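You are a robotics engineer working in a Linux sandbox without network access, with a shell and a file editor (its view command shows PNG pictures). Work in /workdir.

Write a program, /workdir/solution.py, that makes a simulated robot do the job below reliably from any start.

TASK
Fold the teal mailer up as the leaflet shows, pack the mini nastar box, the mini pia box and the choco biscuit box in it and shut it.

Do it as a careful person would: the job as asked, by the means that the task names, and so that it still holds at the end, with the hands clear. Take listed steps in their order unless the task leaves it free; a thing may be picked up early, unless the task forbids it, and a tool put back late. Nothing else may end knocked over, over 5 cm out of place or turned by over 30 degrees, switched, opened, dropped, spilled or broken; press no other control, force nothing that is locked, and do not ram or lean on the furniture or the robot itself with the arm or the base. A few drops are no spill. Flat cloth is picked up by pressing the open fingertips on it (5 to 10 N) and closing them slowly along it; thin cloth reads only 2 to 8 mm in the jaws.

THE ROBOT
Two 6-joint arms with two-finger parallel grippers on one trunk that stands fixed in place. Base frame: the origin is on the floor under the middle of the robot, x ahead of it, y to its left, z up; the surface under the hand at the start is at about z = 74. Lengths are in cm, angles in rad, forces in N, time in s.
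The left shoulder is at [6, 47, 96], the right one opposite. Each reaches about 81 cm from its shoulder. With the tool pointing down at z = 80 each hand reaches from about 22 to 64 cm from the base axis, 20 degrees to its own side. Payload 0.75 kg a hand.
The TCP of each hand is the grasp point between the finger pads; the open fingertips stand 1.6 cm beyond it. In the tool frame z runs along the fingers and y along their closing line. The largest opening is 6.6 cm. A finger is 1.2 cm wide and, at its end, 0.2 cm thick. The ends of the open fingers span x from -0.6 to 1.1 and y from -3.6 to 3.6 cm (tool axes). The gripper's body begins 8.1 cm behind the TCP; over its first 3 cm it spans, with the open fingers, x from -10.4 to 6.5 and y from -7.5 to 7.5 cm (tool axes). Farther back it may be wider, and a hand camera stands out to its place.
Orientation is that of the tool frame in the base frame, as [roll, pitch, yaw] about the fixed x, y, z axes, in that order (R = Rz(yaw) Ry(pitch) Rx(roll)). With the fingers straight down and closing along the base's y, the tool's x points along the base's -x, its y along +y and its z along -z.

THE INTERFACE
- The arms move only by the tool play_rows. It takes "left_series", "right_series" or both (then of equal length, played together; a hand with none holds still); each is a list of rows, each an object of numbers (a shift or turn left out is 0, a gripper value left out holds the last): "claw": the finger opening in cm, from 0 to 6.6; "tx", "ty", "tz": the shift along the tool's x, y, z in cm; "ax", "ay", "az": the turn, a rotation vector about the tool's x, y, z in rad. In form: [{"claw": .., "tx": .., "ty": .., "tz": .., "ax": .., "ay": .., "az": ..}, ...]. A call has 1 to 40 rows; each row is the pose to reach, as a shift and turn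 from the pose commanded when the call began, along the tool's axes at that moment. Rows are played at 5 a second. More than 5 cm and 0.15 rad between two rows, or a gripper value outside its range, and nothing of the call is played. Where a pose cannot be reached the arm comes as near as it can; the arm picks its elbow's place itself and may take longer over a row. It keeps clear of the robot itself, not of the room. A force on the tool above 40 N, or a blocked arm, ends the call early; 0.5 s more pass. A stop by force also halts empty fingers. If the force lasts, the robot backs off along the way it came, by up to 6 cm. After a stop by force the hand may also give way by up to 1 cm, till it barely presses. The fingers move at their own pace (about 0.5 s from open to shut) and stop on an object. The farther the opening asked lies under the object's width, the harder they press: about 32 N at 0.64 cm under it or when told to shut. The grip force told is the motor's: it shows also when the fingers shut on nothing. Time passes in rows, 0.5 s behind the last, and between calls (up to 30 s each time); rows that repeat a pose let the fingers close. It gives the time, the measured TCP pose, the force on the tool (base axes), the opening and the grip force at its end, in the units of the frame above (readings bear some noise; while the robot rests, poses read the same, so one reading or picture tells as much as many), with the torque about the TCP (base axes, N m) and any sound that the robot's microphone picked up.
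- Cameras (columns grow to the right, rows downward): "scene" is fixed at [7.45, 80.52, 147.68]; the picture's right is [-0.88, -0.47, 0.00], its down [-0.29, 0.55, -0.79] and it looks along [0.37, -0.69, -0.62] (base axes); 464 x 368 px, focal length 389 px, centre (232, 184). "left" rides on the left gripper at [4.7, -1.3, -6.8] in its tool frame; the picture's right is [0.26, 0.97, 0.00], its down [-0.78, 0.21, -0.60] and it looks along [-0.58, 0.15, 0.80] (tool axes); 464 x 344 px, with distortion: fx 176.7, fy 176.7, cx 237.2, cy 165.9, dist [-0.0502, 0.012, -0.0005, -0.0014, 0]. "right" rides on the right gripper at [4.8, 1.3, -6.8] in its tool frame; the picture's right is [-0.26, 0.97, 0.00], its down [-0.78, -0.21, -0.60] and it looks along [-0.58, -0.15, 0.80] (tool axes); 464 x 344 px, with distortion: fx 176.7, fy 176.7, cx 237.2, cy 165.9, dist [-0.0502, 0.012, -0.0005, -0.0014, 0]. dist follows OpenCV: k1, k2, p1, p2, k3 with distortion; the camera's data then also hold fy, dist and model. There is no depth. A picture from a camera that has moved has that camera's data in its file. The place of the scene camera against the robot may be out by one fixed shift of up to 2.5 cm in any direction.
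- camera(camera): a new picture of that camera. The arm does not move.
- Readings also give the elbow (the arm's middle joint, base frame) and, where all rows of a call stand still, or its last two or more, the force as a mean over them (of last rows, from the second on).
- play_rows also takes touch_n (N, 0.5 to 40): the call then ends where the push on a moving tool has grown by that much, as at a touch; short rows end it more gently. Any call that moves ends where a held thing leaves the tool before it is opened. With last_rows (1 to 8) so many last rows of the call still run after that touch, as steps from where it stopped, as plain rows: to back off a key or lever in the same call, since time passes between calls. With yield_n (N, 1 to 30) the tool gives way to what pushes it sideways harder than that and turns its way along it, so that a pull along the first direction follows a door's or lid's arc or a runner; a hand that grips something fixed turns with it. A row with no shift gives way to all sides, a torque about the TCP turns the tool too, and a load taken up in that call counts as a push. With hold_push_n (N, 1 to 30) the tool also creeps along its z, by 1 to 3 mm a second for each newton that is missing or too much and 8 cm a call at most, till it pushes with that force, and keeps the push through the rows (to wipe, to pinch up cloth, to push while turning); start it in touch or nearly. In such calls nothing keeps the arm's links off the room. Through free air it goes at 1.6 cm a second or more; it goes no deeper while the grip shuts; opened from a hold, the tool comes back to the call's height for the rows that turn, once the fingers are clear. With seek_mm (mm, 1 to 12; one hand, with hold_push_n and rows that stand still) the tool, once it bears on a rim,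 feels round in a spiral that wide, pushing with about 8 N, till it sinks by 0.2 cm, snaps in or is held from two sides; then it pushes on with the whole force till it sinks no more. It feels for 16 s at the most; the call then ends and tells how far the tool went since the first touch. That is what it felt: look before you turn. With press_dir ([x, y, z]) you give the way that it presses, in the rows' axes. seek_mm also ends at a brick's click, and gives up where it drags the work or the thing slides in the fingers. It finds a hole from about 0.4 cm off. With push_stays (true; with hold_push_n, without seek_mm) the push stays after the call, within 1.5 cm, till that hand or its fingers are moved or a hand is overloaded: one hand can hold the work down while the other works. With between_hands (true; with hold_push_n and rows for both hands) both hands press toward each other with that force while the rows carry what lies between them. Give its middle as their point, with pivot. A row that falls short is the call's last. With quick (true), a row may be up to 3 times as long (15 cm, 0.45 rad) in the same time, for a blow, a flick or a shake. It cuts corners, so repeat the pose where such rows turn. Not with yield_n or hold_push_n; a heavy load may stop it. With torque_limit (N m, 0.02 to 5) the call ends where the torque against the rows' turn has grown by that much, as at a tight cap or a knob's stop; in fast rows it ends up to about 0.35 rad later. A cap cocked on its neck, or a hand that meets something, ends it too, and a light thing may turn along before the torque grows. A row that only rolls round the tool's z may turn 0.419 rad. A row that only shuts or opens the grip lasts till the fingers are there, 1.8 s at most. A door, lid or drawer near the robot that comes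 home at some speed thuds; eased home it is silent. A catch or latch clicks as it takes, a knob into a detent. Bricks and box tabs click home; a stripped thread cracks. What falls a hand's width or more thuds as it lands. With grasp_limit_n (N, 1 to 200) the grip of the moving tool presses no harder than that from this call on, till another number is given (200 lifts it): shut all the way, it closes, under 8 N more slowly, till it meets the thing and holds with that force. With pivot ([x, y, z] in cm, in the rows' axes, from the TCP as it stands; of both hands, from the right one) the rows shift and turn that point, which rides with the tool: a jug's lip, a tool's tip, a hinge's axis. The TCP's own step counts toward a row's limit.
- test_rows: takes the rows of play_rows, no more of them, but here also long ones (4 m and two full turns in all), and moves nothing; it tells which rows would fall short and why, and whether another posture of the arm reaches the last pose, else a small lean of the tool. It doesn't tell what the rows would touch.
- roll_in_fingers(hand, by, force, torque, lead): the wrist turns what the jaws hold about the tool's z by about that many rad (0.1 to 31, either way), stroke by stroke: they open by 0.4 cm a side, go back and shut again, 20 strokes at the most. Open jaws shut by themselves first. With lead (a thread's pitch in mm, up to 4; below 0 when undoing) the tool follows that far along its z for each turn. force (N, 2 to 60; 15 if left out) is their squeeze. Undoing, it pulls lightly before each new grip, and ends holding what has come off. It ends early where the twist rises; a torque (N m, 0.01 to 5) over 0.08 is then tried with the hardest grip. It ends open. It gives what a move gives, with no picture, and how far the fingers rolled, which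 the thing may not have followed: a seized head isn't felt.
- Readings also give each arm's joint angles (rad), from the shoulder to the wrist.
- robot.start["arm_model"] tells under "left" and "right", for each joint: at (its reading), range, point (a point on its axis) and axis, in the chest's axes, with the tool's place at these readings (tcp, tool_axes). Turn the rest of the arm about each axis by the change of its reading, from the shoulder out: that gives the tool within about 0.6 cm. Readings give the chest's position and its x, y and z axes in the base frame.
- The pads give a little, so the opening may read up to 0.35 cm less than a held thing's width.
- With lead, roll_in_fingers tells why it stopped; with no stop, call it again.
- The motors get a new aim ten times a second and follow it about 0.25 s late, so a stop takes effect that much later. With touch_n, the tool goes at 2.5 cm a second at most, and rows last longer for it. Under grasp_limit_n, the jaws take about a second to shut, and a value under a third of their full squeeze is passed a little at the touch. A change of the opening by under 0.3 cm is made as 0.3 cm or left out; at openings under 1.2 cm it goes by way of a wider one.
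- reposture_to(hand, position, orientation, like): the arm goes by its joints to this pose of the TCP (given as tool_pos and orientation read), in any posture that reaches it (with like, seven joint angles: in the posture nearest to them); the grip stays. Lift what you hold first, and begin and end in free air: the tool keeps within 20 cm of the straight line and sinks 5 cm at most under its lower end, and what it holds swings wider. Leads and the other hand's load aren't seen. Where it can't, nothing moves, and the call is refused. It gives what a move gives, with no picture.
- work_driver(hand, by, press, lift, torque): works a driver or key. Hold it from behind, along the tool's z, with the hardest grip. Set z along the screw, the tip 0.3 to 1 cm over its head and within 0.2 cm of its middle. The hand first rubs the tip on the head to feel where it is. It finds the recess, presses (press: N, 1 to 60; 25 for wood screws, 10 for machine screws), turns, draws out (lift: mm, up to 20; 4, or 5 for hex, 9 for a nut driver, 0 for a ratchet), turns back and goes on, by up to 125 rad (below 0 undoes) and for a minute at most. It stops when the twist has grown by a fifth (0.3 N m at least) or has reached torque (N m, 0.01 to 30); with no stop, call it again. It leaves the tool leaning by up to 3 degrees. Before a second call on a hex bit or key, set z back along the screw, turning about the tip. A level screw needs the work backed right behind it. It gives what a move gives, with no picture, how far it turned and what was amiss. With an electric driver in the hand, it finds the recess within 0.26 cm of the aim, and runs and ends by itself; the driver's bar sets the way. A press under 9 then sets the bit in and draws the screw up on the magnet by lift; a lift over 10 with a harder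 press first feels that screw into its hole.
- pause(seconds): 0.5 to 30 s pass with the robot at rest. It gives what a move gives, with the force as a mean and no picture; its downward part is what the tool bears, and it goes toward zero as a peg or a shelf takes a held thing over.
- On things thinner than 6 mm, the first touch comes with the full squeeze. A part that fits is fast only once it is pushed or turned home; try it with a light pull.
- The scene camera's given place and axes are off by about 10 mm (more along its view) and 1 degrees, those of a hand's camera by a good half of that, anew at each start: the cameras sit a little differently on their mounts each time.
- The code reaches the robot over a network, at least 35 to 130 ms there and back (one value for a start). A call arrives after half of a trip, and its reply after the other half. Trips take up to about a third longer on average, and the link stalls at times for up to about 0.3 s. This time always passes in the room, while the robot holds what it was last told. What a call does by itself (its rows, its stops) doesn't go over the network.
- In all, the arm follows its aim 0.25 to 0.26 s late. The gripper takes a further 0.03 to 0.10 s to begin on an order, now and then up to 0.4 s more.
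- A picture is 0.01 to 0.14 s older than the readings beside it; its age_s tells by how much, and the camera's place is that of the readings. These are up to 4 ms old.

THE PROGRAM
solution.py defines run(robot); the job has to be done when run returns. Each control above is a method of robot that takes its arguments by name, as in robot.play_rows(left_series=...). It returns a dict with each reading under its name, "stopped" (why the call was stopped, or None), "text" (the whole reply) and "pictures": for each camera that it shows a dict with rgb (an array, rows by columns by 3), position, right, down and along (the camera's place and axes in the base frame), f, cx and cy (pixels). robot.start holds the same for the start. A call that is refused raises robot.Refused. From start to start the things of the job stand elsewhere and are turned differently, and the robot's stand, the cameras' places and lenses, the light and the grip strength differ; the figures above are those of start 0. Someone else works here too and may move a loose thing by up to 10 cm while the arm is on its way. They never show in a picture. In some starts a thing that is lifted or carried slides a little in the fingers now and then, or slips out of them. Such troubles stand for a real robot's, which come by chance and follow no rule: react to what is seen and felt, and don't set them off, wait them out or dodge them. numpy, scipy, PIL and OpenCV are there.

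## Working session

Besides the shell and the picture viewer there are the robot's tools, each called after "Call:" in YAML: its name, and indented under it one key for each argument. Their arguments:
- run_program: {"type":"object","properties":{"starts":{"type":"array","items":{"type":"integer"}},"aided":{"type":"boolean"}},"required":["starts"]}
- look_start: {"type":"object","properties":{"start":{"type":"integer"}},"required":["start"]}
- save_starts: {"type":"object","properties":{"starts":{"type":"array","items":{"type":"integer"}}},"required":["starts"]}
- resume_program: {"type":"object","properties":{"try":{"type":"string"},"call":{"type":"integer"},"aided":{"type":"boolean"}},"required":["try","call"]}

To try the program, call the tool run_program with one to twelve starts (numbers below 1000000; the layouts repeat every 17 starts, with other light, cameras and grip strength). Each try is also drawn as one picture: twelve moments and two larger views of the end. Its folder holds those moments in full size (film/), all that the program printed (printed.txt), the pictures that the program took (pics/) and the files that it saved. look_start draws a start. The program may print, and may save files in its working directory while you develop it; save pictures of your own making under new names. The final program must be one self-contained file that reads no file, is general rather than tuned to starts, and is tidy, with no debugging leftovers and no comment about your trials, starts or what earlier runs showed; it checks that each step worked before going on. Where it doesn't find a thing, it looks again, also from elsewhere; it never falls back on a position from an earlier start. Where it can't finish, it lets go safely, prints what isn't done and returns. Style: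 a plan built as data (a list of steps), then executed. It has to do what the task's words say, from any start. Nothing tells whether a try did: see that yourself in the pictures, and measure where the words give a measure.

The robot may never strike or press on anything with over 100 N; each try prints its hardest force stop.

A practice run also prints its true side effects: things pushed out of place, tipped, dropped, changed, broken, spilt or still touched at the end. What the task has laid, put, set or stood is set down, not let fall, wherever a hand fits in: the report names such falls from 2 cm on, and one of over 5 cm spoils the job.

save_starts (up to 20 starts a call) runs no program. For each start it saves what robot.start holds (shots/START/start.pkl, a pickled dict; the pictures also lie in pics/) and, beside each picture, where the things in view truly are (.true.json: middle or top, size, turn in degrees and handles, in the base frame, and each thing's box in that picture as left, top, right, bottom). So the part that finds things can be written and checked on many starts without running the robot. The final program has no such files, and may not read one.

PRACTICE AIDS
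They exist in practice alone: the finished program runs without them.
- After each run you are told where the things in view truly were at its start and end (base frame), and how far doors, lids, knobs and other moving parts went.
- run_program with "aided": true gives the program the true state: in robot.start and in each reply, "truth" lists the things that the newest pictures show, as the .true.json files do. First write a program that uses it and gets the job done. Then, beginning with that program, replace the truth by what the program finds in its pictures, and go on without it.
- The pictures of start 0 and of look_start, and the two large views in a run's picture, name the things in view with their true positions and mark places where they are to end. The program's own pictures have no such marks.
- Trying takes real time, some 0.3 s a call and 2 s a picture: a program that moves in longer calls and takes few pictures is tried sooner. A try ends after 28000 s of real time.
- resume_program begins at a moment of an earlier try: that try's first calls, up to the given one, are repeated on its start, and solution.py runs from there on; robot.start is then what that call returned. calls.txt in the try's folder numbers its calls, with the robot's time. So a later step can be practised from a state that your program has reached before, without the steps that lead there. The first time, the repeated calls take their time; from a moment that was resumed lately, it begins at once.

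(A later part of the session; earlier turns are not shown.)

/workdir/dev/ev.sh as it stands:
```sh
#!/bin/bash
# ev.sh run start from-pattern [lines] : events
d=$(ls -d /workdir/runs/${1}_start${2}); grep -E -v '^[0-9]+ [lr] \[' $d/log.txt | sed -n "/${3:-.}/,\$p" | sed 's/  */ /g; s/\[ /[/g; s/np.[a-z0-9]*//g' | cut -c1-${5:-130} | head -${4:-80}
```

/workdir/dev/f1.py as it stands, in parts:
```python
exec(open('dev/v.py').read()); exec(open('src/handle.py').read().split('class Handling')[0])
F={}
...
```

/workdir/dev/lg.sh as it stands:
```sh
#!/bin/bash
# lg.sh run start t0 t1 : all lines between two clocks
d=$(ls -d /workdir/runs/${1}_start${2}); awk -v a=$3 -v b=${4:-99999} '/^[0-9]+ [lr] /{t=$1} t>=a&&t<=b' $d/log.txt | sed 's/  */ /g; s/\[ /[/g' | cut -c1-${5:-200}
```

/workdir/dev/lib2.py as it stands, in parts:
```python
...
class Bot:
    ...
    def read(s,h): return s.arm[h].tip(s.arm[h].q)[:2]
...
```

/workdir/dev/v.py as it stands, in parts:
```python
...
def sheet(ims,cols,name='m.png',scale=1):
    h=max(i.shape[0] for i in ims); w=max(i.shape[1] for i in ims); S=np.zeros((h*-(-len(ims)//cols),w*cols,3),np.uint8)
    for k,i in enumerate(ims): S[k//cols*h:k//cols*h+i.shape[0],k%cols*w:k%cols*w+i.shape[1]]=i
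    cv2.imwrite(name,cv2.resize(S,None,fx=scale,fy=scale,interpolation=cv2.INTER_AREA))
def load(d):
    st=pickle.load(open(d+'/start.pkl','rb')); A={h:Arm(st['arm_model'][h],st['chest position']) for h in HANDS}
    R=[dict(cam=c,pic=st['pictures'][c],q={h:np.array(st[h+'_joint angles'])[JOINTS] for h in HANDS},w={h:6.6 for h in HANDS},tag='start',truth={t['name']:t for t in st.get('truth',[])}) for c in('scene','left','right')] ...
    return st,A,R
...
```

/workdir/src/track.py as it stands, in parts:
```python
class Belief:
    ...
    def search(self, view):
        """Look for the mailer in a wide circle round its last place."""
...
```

View /workdir/m.png

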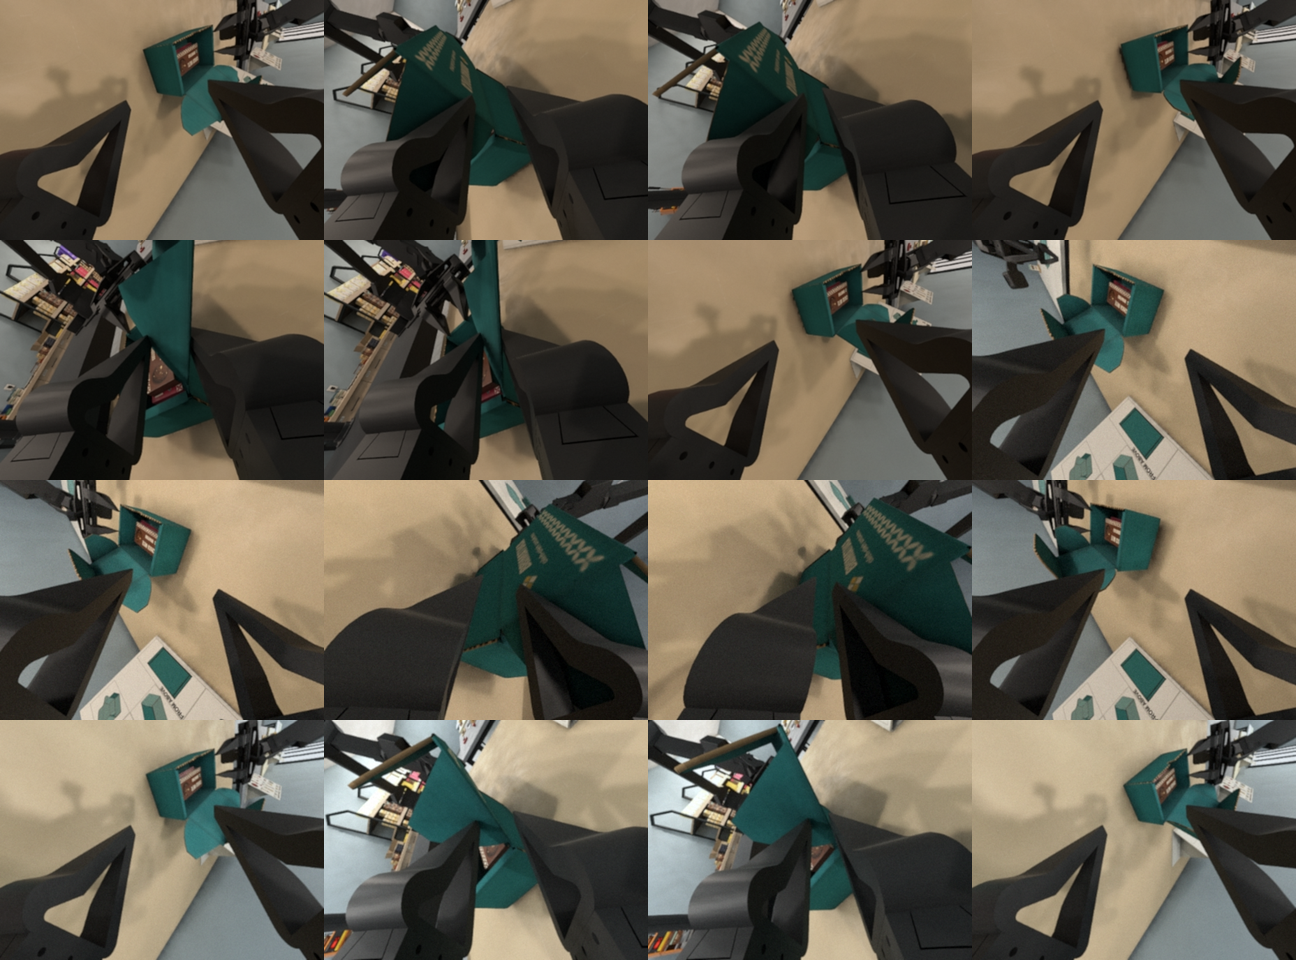

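```bash
cd /workdir; dev/lg.sh 049 11 830 872 170 | head -30; cat > /tmp/a.py <<'P'
exec(open('dev/v.py').read())
ims=[]
for d in ('049_start11','049_start0'):
    R=pickle.load(open(f'runs/{d}/rec.pkl','rb'))
    k=[i for i,r in enumerate(R) if r['tag']=='pried' and r['cam']=='right'][-1]
    for r in R[k:k+4]:
        im=r['pic']['rgb'][...,::-1].copy(); cv2.putText(im,f"{d[9:]} {r['clock']:.0f} {r['cam']} {r['tag']}",(4,20),0,.7,(0,0,255),2); ims.append(im)
print(len(ims)); sheet(ims[:16],4,scale=.7)
P
python3 /tmp/a.py; for s in 0 8 11 12; do dev/ev.sh 049 $s 'roll the left' 400 | grep -B1 -A2 raise_side | grep -E 'see|under|up ' | sed -E 's/(back|front|lid|[lr][fb]e|lw|rw)=-?[0-9]+ //g' | head -8; done
```

```text
830 r [20.8 -3.1 0.4] e -0.07 0.11 0.04 F 14 -6 6 w 6.6 
831 r [20.7 -3.1 1.4] e -0.09 0.12 0.08 F 9 -1 -6 w 6.6 
 peek r hooked back=89 front=90 lbe=89 lfe=89 li=85 lo=90 lt=94 rfe=94 ri=3 ro=1 rt=3 [37.1 -6.9 -96.2] 
833 r [20.7 -3.1 0.8] e -0.24 0.50 0.11 F 7 2 4 w 6.6 
 peek r rolled back=89 front=90 lbe=89 lfe=89 li=85 lo=90 lt=94 rfe=94 ri=4 rt=3 [37.2 -6.8 -95.8] 
835 r [20.6 -2.1 1.4] e -0.07 0.24 0.20 F 8 -1 -1 w 6.6 
 peek r twisted back=89 front=90 lbe=89 lfe=89 li=85 lo=90 lt=94 rfe=94 ri=4 rt=4 [37.2 -6.8 -96. ] 
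839 r [16.9 -1.8 6.1] e 0.02 0.47 0.28 F 4 0 -4 w 6.6 
 peek r pried back=89 front=90 lbe=89 lfe=89 li=85 lo=90 lt=94 rfe=94 ri=42 ro=4 rt=13 [37.4 -6.7 -95. ] 
847 r [20.8 -2.0 3.5] e 0.11 0.10 -0.01 F -2 -0 3 w 6.58 
848 r [20.8 -2.0 8.5] e 0.21 0.24 0.18 F 1 -0 -5 w 6.58 
853 r [21.0 -3.0 15.0] e 0.03 0.03 0.30 F -2 5 -1 w 6.58 
 see 0.86 394 front=90 back=89 lid=-39 lw=3 rfe=96 rbe=95 ri=27 [37.6 -6.3 -95.4] [0.3 0.4 -0.4] !ri=22
- right raise_side 
855 r [23.5 -3.0 9.1] e -0.20 -0.14 0.12 F -0 1 3 w 6.58 
857 r [23.5 -3.0 4.1] e -0.16 0.21 -0.07 F -0 -4 4 w 6.58 
860 r [17.3 -3.0 3.5] e 0.01 0.38 -0.24 F 2 -3 3 w 6.58 
863 r [13.1 -3.9 7.0] e 0.36 0.49 -0.24 F 5 -4 5 w 6.6 
 peek r under front=90 lbe=89 lfe=89 li=85 lo=90 lt=94 rbe=94 rfe=94 ri=94 ro=5 rt=16 [37.4 -6.7 -95.3] 
865 r [7.6 -5.3 8.2] e 0.22 0.31 -0.35 F 5 -2 3 w 6.58 
866 r [7.4 -5.6 8.4] e 0.27 0.48 -0.37 F -2 4 -5 w 6.58 
868 r [7.3 -5.8 8.5] e 0.32 0.23 -0.51 F -3 5 -4 w 6.58 
869 r [7.3 -5.6 8.6] e 0.25 0.30 -0.30 F 0 -1 -5 w 6.58 
 peek r up back=89 front=90 lbe=89 lfe=89 li=85 lo=90 lt=94 rbe=94 rfe=94 ri=59 [37.4 -6.7 -95.3] 
8
 see 0.86 414 lt=-4 li=27 [37.8 -2.1 -88. ] [0.4 -0. 0.1] !li=21 !rfe=94
 peek l under li=22 lo=33 lt=3 [37.4 -2. -88.2] 
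 peek l up li=21 lo=90 [37.8 -2.3 -90.2] 
 see 0.82 395 ri=23 [38.1 -1.7 -86.4] [0.3 0.1 -0.3]
 peek r under li=85 lo=90 lt=95 ri=24 ro=32 rt=3 [37.8 -1.8 -86.3] 
 peek r up li=85 lo=90 lt=95 ri=23 ro=90 [37.9 -1.7 -85.2] 
 see 0.83 407 lt=-5 li=26 [38.2 -2. -88.5] [-0. 0.5 0.6] !li=18
 peek l under li=19 lo=34 lt=2 [38.2 -2.5 -89.2] 
 peek l up li=19 lo=90 [38.4 -2.7 -90.6] 
 see 0.85 396 rt=19 [38.3 -1.7 -87.4] [0.1 0.5 -0.2] !ri=17
 peek r under li=85 lo=90 lt=95 ri=18 ro=32 rt=7 [38.2 -2.2 -87.3] 
 peek r up li=85 lo=90 lt=95 ri=17 ro=89 rt=4 [38.5 -1.9 -85.9] 
 see 1.00 412 li=27 [37.4 -6.6 -97.2] [0.2 0.5 0.1] !!li=19
 peek l under li=29 lo=26 lt=14 [37.2 -7.1 -97.3] 
 peek l up li=20 lo=89 lt=6 [37.4 -7.3 -99. ] 
 see 0.86 394 ri=27 [37.6 -6.3 -95.4] [0.3 0.4 -0.4] !ri=22
 peek r under li=85 lo=90 lt=94 ri=94 ro=5 rt=16 [37.4 -6.7 -95.3] 
 peek r up li=85 lo=90 lt=94 ri=59 [37.4 -6.7 -95.3] 
 see 0.78 387 ro=7 ri=27 [37.6 -6.3 -95.5] [0.2 0.4 -0.3] !ri=44
 peek r under li=85 lo=90 lt=94 ri=101 ro=3 rt=10 [37.3 -6.7 -95.3] 
 see 0.83 416 li=26 [37.2 -2.3 -89.3] [-0.3 -0.2 -0.2] !li=17
 peek l under li=17 lo=30 lt=8 [37.5 -2.1 -89.1] 
 peek l up li=17 lo=90 lt=6 [37.7 -2.3 -90.6] 
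 see 0.88 412 ri=27 [37.4 -1.6 -86.8] [-0.3 -0.1 -0.8] !ri=19
 peek r under li=85 lo=90 lt=94 ri=20 ro=31 rt=6 [37.6 -1.5 -85.9] 
 peek r up li=85 lo=90 lt=94 ri=19 ro=90 rt=3 [37.8 -1.3 -84.1] 
```

View /workdir/m.png

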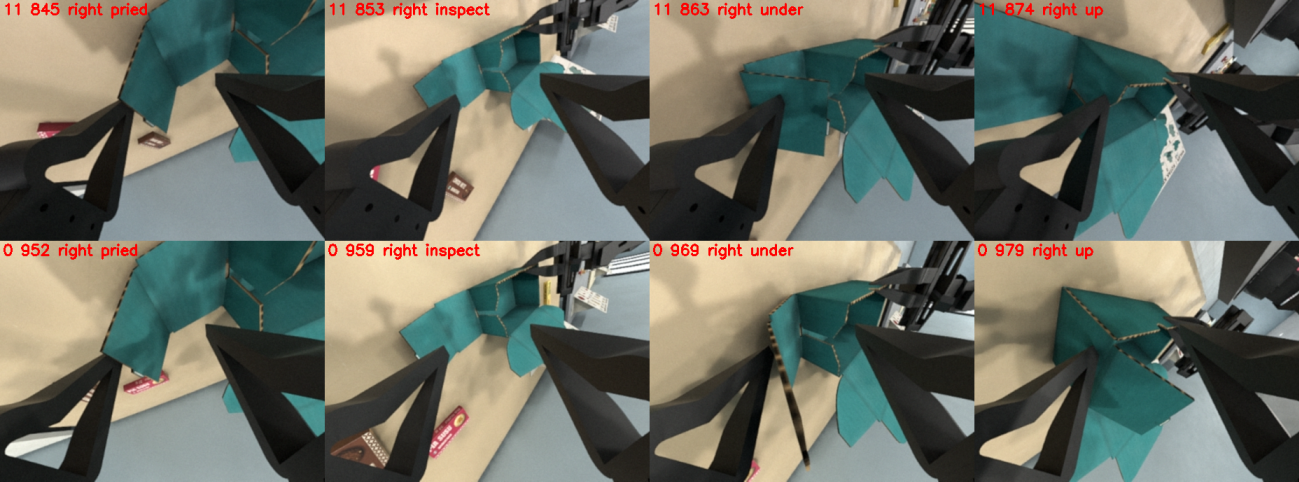

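```bash
cd /workdir; for s in 0 8 11 12; do echo S$s; grep -E '^- |hooked|rolled|twisted|pried' runs/049_start$s/log.txt | python3 -c "
import sys,re
cur=None;out=''
for l in sys.stdin:
    if l.startswith('- '):
        if 'pry' in l:
            cur='front' if 'pry front' in l else 'rbe' if 'ear' in l else 'li' if 'left inner' in l else 'ri'; out+='\n  '+cur+':'
        else: out+=' | '+l.split()[2]+(l.split()[-1] if re.search(r' [1-5]\s*$',l) else '')
    else:
        m=re.search(r' '+cur+r'=(-?\d+)',l); t=re.search(r' '+cur[0]+r't=(-?\d+)',l) if cur[1]=='i' else None
        out+=' %d'%((int(m[1]) if m else 0)+(int(t[1]) if t else 0))
print(out)"; done; dev/ev.sh 049 12 'make room' 22 150; dev/ev.sh 049 0 'fold the tuck' 60 150 | sed -E 's/ ([lr][fb]e|[lr][ito])=-?[0-9]+//g'
```

```text
S0
 | survey | clear_away | drag | drag1 | calibrate
  front: 5 6 7 94
  rbe: 6 7 11 31 | raise_back
  rbe: 26 38 48 58 | raise_back1 | crease_back | swing_front | crease_tab | crease_tab | crease_tab | crease_tab
  li: 2 10 9 55 | raise_side | roll_side
  ri: 1 10 9 56 | raise_side | roll_side | pack | pack | pack | crease_flap | crease_tab | crease_tab1 | crease_tab | tip_lid | tuck | tuck1 | tuck2 | tuck3 | tuck4 | tuck5
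S8
 | survey | clear_away | drag | drag1 | drag2 | calibrate
  front: 5 6 8 94
  rbe: 7 12 14 50 | raise_back | crease_back | swing_front | crease_tab | crease_tab | crease_tab | crease_tab
  li: 1 11 10 51 | raise_side | roll_side
  ri: 0 8 8 51 | raise_side | roll_side | pack | pack | pack | crease_flap | crease_tab
S11
 | survey | clear_away | drag | calibrate
  front: 6 6 8 96
  rbe: 10 0 0 0
  rbe: 10 11 11 32
  rbe: 30 50 54 61 | raise_back | crease_back | swing_front | crease_tab | crease_tab | crease_tab | crease_tab
  li: 0 4 10 54 | raise_side | roll_side
  ri: 6 7 8 55 | raise_side | raise_side1 | raise_side2 | raise_side3 | raise_side4 | raise_side5
S12
 | survey | clear_away | clear_away1 | drag | calibrate
  front: 5 7 9 96
  rbe: 6 11 15 41 | raise_back | crease_back | swing_front | crease_tab | crease_tab | crease_tab | crease_tab
  li: 3 10 9 52 | raise_side | roll_side
  ri: 0 4 4 54 | raise_side | roll_side | pack | pack | pack | crease_flap | crease_tab | crease_tab1 | crease_tab | drag
== make room at 95.6
- None clear_away 
 good choco bis [49.77 -26.85 56.56] fill 0.86 [50.4, -26.5, 74.8] -123.0 0
 carry right [49.77 -26.85 56.56] 0 (array([58., -28., 90.]), 0.95) 0
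 width 4.63
 good choco bis [57.98 -28.26 90.43] fill 0.86 [58.6, -27.9, 74.8] -89.0 0
 good mini pia [32.67 -32.09 167.11] fill 0.86 [33.4, -32.1, 74.8] 169.0 0
 carry right [32.67 -32.09 167.11] 0 (array([32., -38., 0.]), 0.95) 180
 width 4.94
 good mini pia [32.09 -38.14 -0.15] fill 0.92 [32.8, -38.0, 74.8] -179.0 0
 good mini nast [22.68 33.16 77.94] fill 0.99 [22.8, 33.2, 74.8] 78.0 0
 ['stopped in row 2 (left hand): the force on the tool passed its limit at 40 N (the readings are from after the stop); the commanded pose is now the 
 RECOVER a hand was stopped
 see 0.97 227 [25. -4.9 -97. ] [-0.4 -0. -0.7]
- None clear_away 1
 good mini nast [22.71 33.02 76.67] fill 0.99 [22.8, 33.1, 74.7] 78.0 0
 good mini nast [30.41 32.76 77.91] fill 0.87 [30.5, 32.8, 74.7] 78.0 0
 carry left [30.41 32.76 77.91] 0 (array([30., 34., 0.]), 0.95) 0
 width 4.72
 good mini nast [29.76 34.04 0.02] fill 1.01 [30.0, 34.2, 74.7] 0.0 0
== lay the blank square at 239.5
- None drag 
== fold the tuck flap at 1154.2
- right crease_flap 140 
 see 0.77 340 front=93 back=89 lid=-37 lw=3 [38.2 -1.6 -86.8] [0.4 0.2 0.1] !front=89
 peek r held back=89 flap=1 front=89 lw=1 lid=-38 rw=1 [37.8 -1.8 -87. ] 
 peek r over flap=139 front=89 lw=1 lid=-36 rw=-20 [37.9 -1.7 -86. ] 
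 see 0.80 342 front=93 back=89 lid=-39 flap=84 lw=3 rw=-7 [38.3 -1.6 -86.1] [0.4 0.1 0. ]
== fold the right wing in at 1191.3
- right crease_tab wing 158 
 peek r in lw=1 lid=-19 rw=35 [38. -1.4 -85.9] tilt 3
 peek r down lw=1 lid=-20 rw=34 [38. -1.4 -85.7] tilt 2
 see 0.53 330 front=94 back=93 lid=-38 flap=84 lw=6 rw=29 [38.2 -0.9 -85.8] [0.3 0.5 0.3] !front=90 !lid=-11 !lw=1 !rw=18
- right crease_tab wing 158 1
 peek r in lw=1 lid=-11 rw=140 [37.8 -1.3 -86.2] tilt 1
 peek r down flap=81 lw=1 lid=-12 rw=164 [37.8 -1.3 -86.2] tilt 1
 see 0.83 338 front=95 back=91 lid=-13 flap=84 rw=100 [38.2 -1. -86.4] [0.4 0.3 -0.1] !front=90
== fold the left wing in at 1243.9
- left crease_tab wing 158 
 see 0.77 308 front=94 back=91 lid=-12 flap=84 rw=99 [38.2 -1.3 -86. ] [0.4 -0.1 0.3]
 see 0.80 312 front=94 back=91 lid=-12 flap=84 rw=98 [38.2 -1.4 -85.9] [0.4 -0.2 0.1] !front=90
 peek l in flap=81 lw=143 lid=-18 rw=96 [37.5 -1.4 -84. ] tilt 1
 peek l down flap=81 lw=160 lid=-18 rw=96 [37.6 -1.5 -84.2] 
 see 0.63 337 front=95 back=90 lid=-13 flap=84 lw=98 rw=98 [37.9 -1.4 -82.5] [0.4 0.1 1.8] !front=90 !lid=-18
== shut the lid at 1284.8
- right tip_lid 58 
 see 0.75 326 front=95 back=90 lid=-17 flap=81 lw=97 rw=98 [37.7 -1.3 -83.8] [0.2 0.2 0.9]
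 see 0.72 325 front=95 back=90 lid=-18 flap=81 lw=97 rw=97 [37.8 -1.3 -84.3] [0.3 0.2 0.4] !front=90
 peek r over lw=94 lid=49 rw=96 [37.4 -1.5 -85.2] 
 see 0.97 327 front=95 back=91 lid=20 flap=80 lw=96 rw=98 [37.7 -1.4 -85.3] [0.3 0.1 -0.1] !front=90
- right tuck 
 see 0.91 327 front=95 back=91 lid=19 flap=80 lw=96 rw=97 [37.7 -1.7 -85.2] [0.3 -0.2 -0. ]
 RECOVER the right hand cannot reach [39. -2. 92.]
 see 0.94 333 front=93 back=91 lid=19 flap=81 lw=96 rw=97 [37.7 -1.3 -85.4] [0.3 0.2 -0.2]
- right tuck 1
 RECOVER the right hand cannot reach [39. -2. 92.]
 see 0.92 332 front=93 back=91 lid=19 flap=81 lw=95 rw=98 [37.8 -1.3 -85.4] [0.4 0.2 -0.2]
- right tuck 2
 RECOVER the right hand cannot reach [39. -2. 92.]
 see 0.92 329 front=94 back=91 lid=19 flap=81 lw=95 rw=98 [37.8 -1.3 -85.4] [0.4 0.2 -0.1]
- right tuck 3
 RECOVER the right hand cannot reach [39. -1. 92.]
 see 0.93 331 front=93 back=91 lid=19 flap=80 lw=95 rw=98 [37.7 -1.3 -85.3] [0.3 0.2 -0.1]
- right tuck 4
 RECOVER the right hand cannot reach [39. -1. 92.]
 see 0.91 333 front=93 back=90 lid=21 flap=79 lw=94 rw=99 [37.7 -1.3 -85.4] [0.3 0.2 -0.1]
- right tuck 5
 RECOVER the right hand cannot reach [39. -1. 92.]
 see 0.93 333 front=93 back=90 lid=20 flap=80 lw=94 rw=99 [37.7 -1.3 -85.3] [0.3 0.2 -0.1]
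TROUBLE it did not work in 6 tries
== end at 1389.1
```

```bash
cd /workdir; grep -n -B16 -A8 'RECOVER' runs/049_start12/log.txt | head -40 | sed 's/  */ /g' | cut -c1-200; cat dev/dry.py; cat dev/drall.sh
```

```text
65-145 r [32.0 11.0 10.8] e 0.01 -0.17 0.13 F -0 -0 -4 w 5.54 
66-146 r [32.0 11.0 10.8] e 0.01 -0.05 0.23 F -1 1 -4 w 6.6 
67-152 r [32.0 11.1 11.8] e 0.00 -0.18 0.10 F -2 6 -1 w 6.6 
68- good mini pia [ 32.09 -38.14 -0.15] fill 0.92 [32.8, -38.0, 74.8] -179.0 0
69-158 r [30.0 10.8 22.3] e 0.05 0.09 0.10 F -0 0 -3 w 6.6 
70-159 r [30.0 10.8 22.3] e -0.05 0.03 0.15 F -0 2 -2 w 6.6 
71-164 l [-37.5 -7.0 9.6] e 0.20 0.22 -0.17 F 1 1 3 w 6.6 
72- good mini nast [22.68 33.16 77.94] fill 0.99 [22.8, 33.2, 74.8] 78.0 0
73-166 l [-37.5 -6.8 8.2] e 0.04 0.06 -0.04 F 2 1 4 w 3.0 
74-168 l [-37.5 -6.8 2.2] e 0.16 0.12 -0.05 F 0 1 2 w 3.0 
75-169 l [-37.5 -6.8 2.0] e 0.11 0.06 0.03 F 1 2 4 w 3.0 
76-170 l [-37.5 -6.8 1.8] e 0.14 0.11 0.01 F 2 1 3 w 3.0 
77-170 l [-37.5 -6.8 1.6] e 0.09 0.03 0.08 F 2 0 3 w 3.0 
78-171 l [-37.5 -6.8 1.4] e 0.09 0.01 0.16 F 1 -0 2 w 3.01 
79-172 l [-37.5 -6.8 1.2] e 0.11 0.03 0.29 F 0 0 5 w 3.0 STOP stopped in row 2 (left hand): the force on the tool passed its limit at 40 N (the readings
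80- ['stopped in row 2 (left hand): the force on the tool passed its limit at 40 N (the readings are from after the stop); the commanded pose is now the measured one']
81: RECOVER a hand was stopped
82-173 l [-37.4 -6.8 1.5] e 0.01 0.02 0.00 F 0 1 3 w 3.01 
83-175 l [-37.5 -6.8 8.5] e -0.17 -0.08 -0.04 F -0 -1 -5 w 3.0 
84-176 l [-37.5 -6.8 12.3] e -0.15 -0.06 -0.05 F -1 0 -5 w 3.0 
85-177 r [29.9 10.9 22.5] e 0.00 0.00 0.00 F -1 2 1 w 6.6 
86-179 r [29.9 10.8 29.5] e 0.00 -0.05 0.01 F -1 1 -3 w 6.6 
87-180 r [29.9 10.8 29.5] e 0.03 -0.08 0.01 F -1 0 -4 w 6.6 
88-186 l [-26.7 4.9 15.3] e 0.03 -0.28 -0.37 F -1 -6 1 w 6.6 
89-189 r [15.0 10.0 15.3] e 0.07 0.02 -0.21 F -1 -0 3 w 6.6 
"""dry run: S=layout [W=x,y,yaw] python3 dev/dry.py"""
import sys,pickle,runpy,os,glob,numpy as np
os.chdir('/workdir'); sys.path[:0]=['/workdir','/workdir/dev']; import rect,dev
g=runpy.run_path('/workdir/solution.py'); S=int(os.environ.get('S',5)); M=dev.M
class Fake:
    def __init__(s):
        s.start=pickle.load(open(f'/workdir/shots/{S}/start.pkl','rb')); s.r=dict(s.start); s.r['text']=''; s.r['stopped']=None; s.T=rect.truth(S)
    def dry(s,rig):
        for h,a in rig.arms.items():
            q=np.zeros(7); q[M.JOINTS]=a.q_aim; s.r[h+'_joint angles']=q; s.r[h+'_gripper_width']=a.aim.claw
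    def play_rows(s,**k):
        s.r['clock']+=.5+.2*len(k.get('left_series',k.get('right_series'))); return dict(s.r)
    def camera(s,camera): return s.start
    def pause(s,seconds): s.r['clock']+=seconds; return dict(s.r)
def survey(self):
    V=[self.picture(c) for c in('scene','left','right')]; t=self.robot.T['teal mailer']; b=M.Mailer(*t['centre'][:2],t['yaw']); B=M.Belief(self.rig.arms,b)
    for v in V: B.absorb(v)
    for v in V: B.place(v)
    self.bench=M.Bench(V,b); self.bench.unseen=(M.MAP_Y<-58)|(M.MAP_Y>56); self.bench.fixtures&=(M.MAP_X>45)&(M.MAP_Y>-8); b.pose=np.array([*t['centre'][:2],t['yaw']],float); b.z=74.; b.angles={n:0. for n in b.angles}
    self.box=b; self.belief=B; B.absorb=B.touch=lambda *a,**k:True
    for a in self.rig.arms.values(): a.calibrate(np.zeros(6))
    for n in M.GOODS: t=self.robot.T.get(n,dict(centre=[40,-40],yaw=0)); self.bench.places[n]=np.array([*t['centre'][:2],t['yaw']],float)
    self.bench.find=lambda n,*a,**k:self.bench.places[n]
    for h in M.HANDS: self.retire(h)
    self.tour(M.MIDDLE,M.SURVEY); self.workplace=np.array(eval(os.environ['W']),float) if 'W' in os.environ else self.choose_workplace(); dev.log('workplace',self.workplace)
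M.Job.survey=survey; M.Rig.touch_down=lambda *a,**k:0; M.Rig.learn=lambda *a:0; dev.checkpoint=lambda n:dev.log('==',n)
D='/tmp/dry'+os.environ.get('D',''); os.makedirs(D,exist_ok=True); [os.remove(f) for f in glob.glob(D+'/*.png')]; f=Fake(); os.chdir(D); dev.DRY=True; dev.QUIET=True; dev.save=lambda:0; g['run'](f)
print(''.join(l for l in open('log.txt') if not l.startswith('==')),'dry time',f.r['clock'])
if dev.CLOUD: np.save('/tmp/cloud.npy',np.vstack(dev.CLOUD))
#!/bin/bash
cd /workdir; export OMP_NUM_THREADS=1 OPENBLAS_NUM_THREADS=1
echo ${@:-$(seq 0 16)} | tr ' ' '\n' | xargs -P2 -I{} sh -c 'S={} D=_{} TH=0.3 python3 dev/dry.py > /tmp/dr_{}.txt 2>&1'
for s in ${@:-$(seq 0 16)}; do echo "#$s $(grep -E '^workplace' /tmp/dr_$s.txt | tr -s ' ') carries $(grep -c carry /tmp/dr_$s.txt) drags $(grep -c 'None drag' /tmp/dr_$s.txt) $(grep -E 'TROUBLE|Error|dry time' /tmp/dr_$s.txt| tr '\n' ' ' | cut -c1-120)"; grep CLOSE /tmp/dr_$s.txt | grep -v 'inner:0' | cut -c1-110; done
```

```bash
cd /workdir; ls runs/049_start12 | head -40 | tr '\n' ' '; echo; cat runs/049_start12/printed.txt | head -20 | cut -c1-200; grep -n -E ' 1(69|7[0-3])\.[0-9] s' runs/049_start12/calls.txt | cut -c1-200; grep -h -A12 'l \[.*2\.2\]\|r \[.*2\.2\]' runs/04[6-9]_*/log.txt | grep -E 'w (3\.0|2\.9)' | cut -c1-100 | head -30
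```

```text
calls.txt cp_find_the_things.pkl cp_fold_the_left_back_ear_in.pkl cp_fold_the_left_front_ear_in.pkl cp_fold_the_left_wing_in.pkl cp_fold_the_right_back_ear_in.pkl cp_fold_the_right_front_ear_in.pkl cp_fold_the_right_wing_in.pkl cp_fold_the_tuck_flap.pkl cp_keep_the_room_free.pkl cp_lay_the_blank_square.pkl cp_make_room.pkl cp_measure_the_blank.pkl cp_pack_the_choco_biscuit_box.pkl cp_pack_the_mini_nastar_box.pkl cp_pack_the_mini_pia_box.pkl cp_raise_the_front_wall.pkl cp_roll_the_left_side_wall_over_the_ears.pkl cp_roll_the_right_side_wall_over_the_ears.pkl cp_stand_the_back_wall_up.pkl cp_stand_the_front_wall_up.pkl film film.png log.txt pics printed.txt solution.py start.pkl 
In the move clear_away, a hand was stopped.
Traceback (most recent call last):
  File "solution.py", line 1722, in run
    job.work_through(steps)
    ~~~~~~~~~~~~~~~~^^^^^^^
  File "solution.py", line 1711, in work_through
    self.attempt(DRAG)
    ~~~~~~~~~~~~^^^^^^
  File "solution.py", line 1684, in attempt
    getattr(self, move)(*values)
    ~~~~~~~~~~~~~~~~~~~^^^^^^^^^
  File "solution.py", line 1302, in drag
    pair = max(product(*map(options, HANDS)), key=merit, default=None)
               ~~~~~~~^^^^^^^^^^^^^^^^^^^^^^
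  File "solution.py", line 1292, in options
    for spot in self.drag_spots(hand):
85:85 169.5 s play_rows
86:86 170.4 s play_rows
87:87 171.4 s play_rows
88:88 172.5 s play_rows
89:89 173.4 s play_rows
182 l [-21.0 -9.5 8.2] e 0.15 0.06 -0.02 F 2 -0 3 w 3.01 
184 l [-21.0 -9.5 2.2] e 0.17 0.09 0.02 F 2 1 3 w 3.01 
185 l [-21.0 -9.5 2.0] e 0.08 0.04 -0.04 F 0 0 3 w 3.01 
186 l [-21.0 -9.5 1.8] e 0.03 0.04 -0.01 F 1 1 4 w 3.01 
187 l [-21.0 -9.5 1.6] e 0.13 0.02 -0.06 F 1 1 9 w 3.01 
188 l [-23.4 -7.6 1.6] e -0.19 0.13 -0.02 F 5 1 -4 w 3.01 
190 l [-23.4 -7.6 7.6] e -0.04 0.09 0.29 F 0 -0 -5 w 3.01 
111 r [21.2 -13.2 2.2] e -0.05 0.15 -0.18 F 4 -0 2 w 2.99 
112 r [21.2 -13.2 2.0] e -0.18 0.15 -0.36 F -15 1 2 w 2.99 
113 r [21.2 -13.2 1.8] e -0.13 0.15 -0.15 F -11 0 2 w 2.99 
114 r [21.2 -13.2 1.6] e -0.03 0.14 0.07 F -4 -0 3 w 2.99 
115 r [21.2 -13.2 1.4] e -0.00 0.14 0.04 F -4 0 3 w 2.99 
116 r [21.2 -13.2 1.2] e -0.00 0.14 0.24 F -8 -1 6 w 2.99 
117 r [21.2 -13.2 1.0] e 0.02 0.14 0.39 F -11 1 7 w 2.99 
119 r [18.3 -12.2 1.0] e 0.28 0.09 0.44 F 14 -2 2 w 2.99 
120 r [18.3 -12.2 7.0] e -0.05 0.16 -0.49 F 1 0 -4 w 2.99 
182 l [-21.1 -9.5 8.2] e 0.09 0.19 0.04 F 2 -1 3 w 3.01 
184 l [-21.1 -9.5 2.2] e 0.12 0.13 -0.05 F -0 1 3 w 3.01 
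184 l [-21.1 -9.5 2.0] e 0.11 0.07 -0.06 F 1 1 3 w 3.01 
186 l [-21.1 -9.5 1.8] e 0.14 0.08 -0.03 F 2 -0 2 w 3.01 
186 l [-21.1 -9.5 1.6] e 0.11 0.06 -0.02 F 1 0 2 w 3.01 
188 l [-21.1 -9.5 1.4] e 0.15 0.09 0.15 F -0 -3 16 w 3.02 
191 l [-30.5 -2.0 1.4] e 0.17 -0.09 0.18 F -0 -4 4 w 2.99 
193 l [-30.5 -2.0 7.4] e 0.18 -0.11 0.14 F -2 -1 -4 w 3.01 
554 r [3.0 -9.9 9.5] e 0.04 0.30 -0.07 F 9 -3 1 w 2.99 
556 r [3.0 -9.9 4.5] e -0.02 0.14 0.15 F -2 1 3 w 2.99 
560 r [3.1 1.4 3.6] e 0.25 -0.56 0.29 F 14 -15 18 w 3.06 
562 r [2.9 1.7 3.5] e 0.32 -0.58 -0.01 F 15 -14 15 w 3.06 
565 r [2.7 1.8 3.7] e 0.50 -0.61 -0.32 F 16 -16 14 w 3.08 
567 r [2.6 2.0 3.9] e 0.73 -0.69 -0.69 F 15 -15 10 w 3.08 
```

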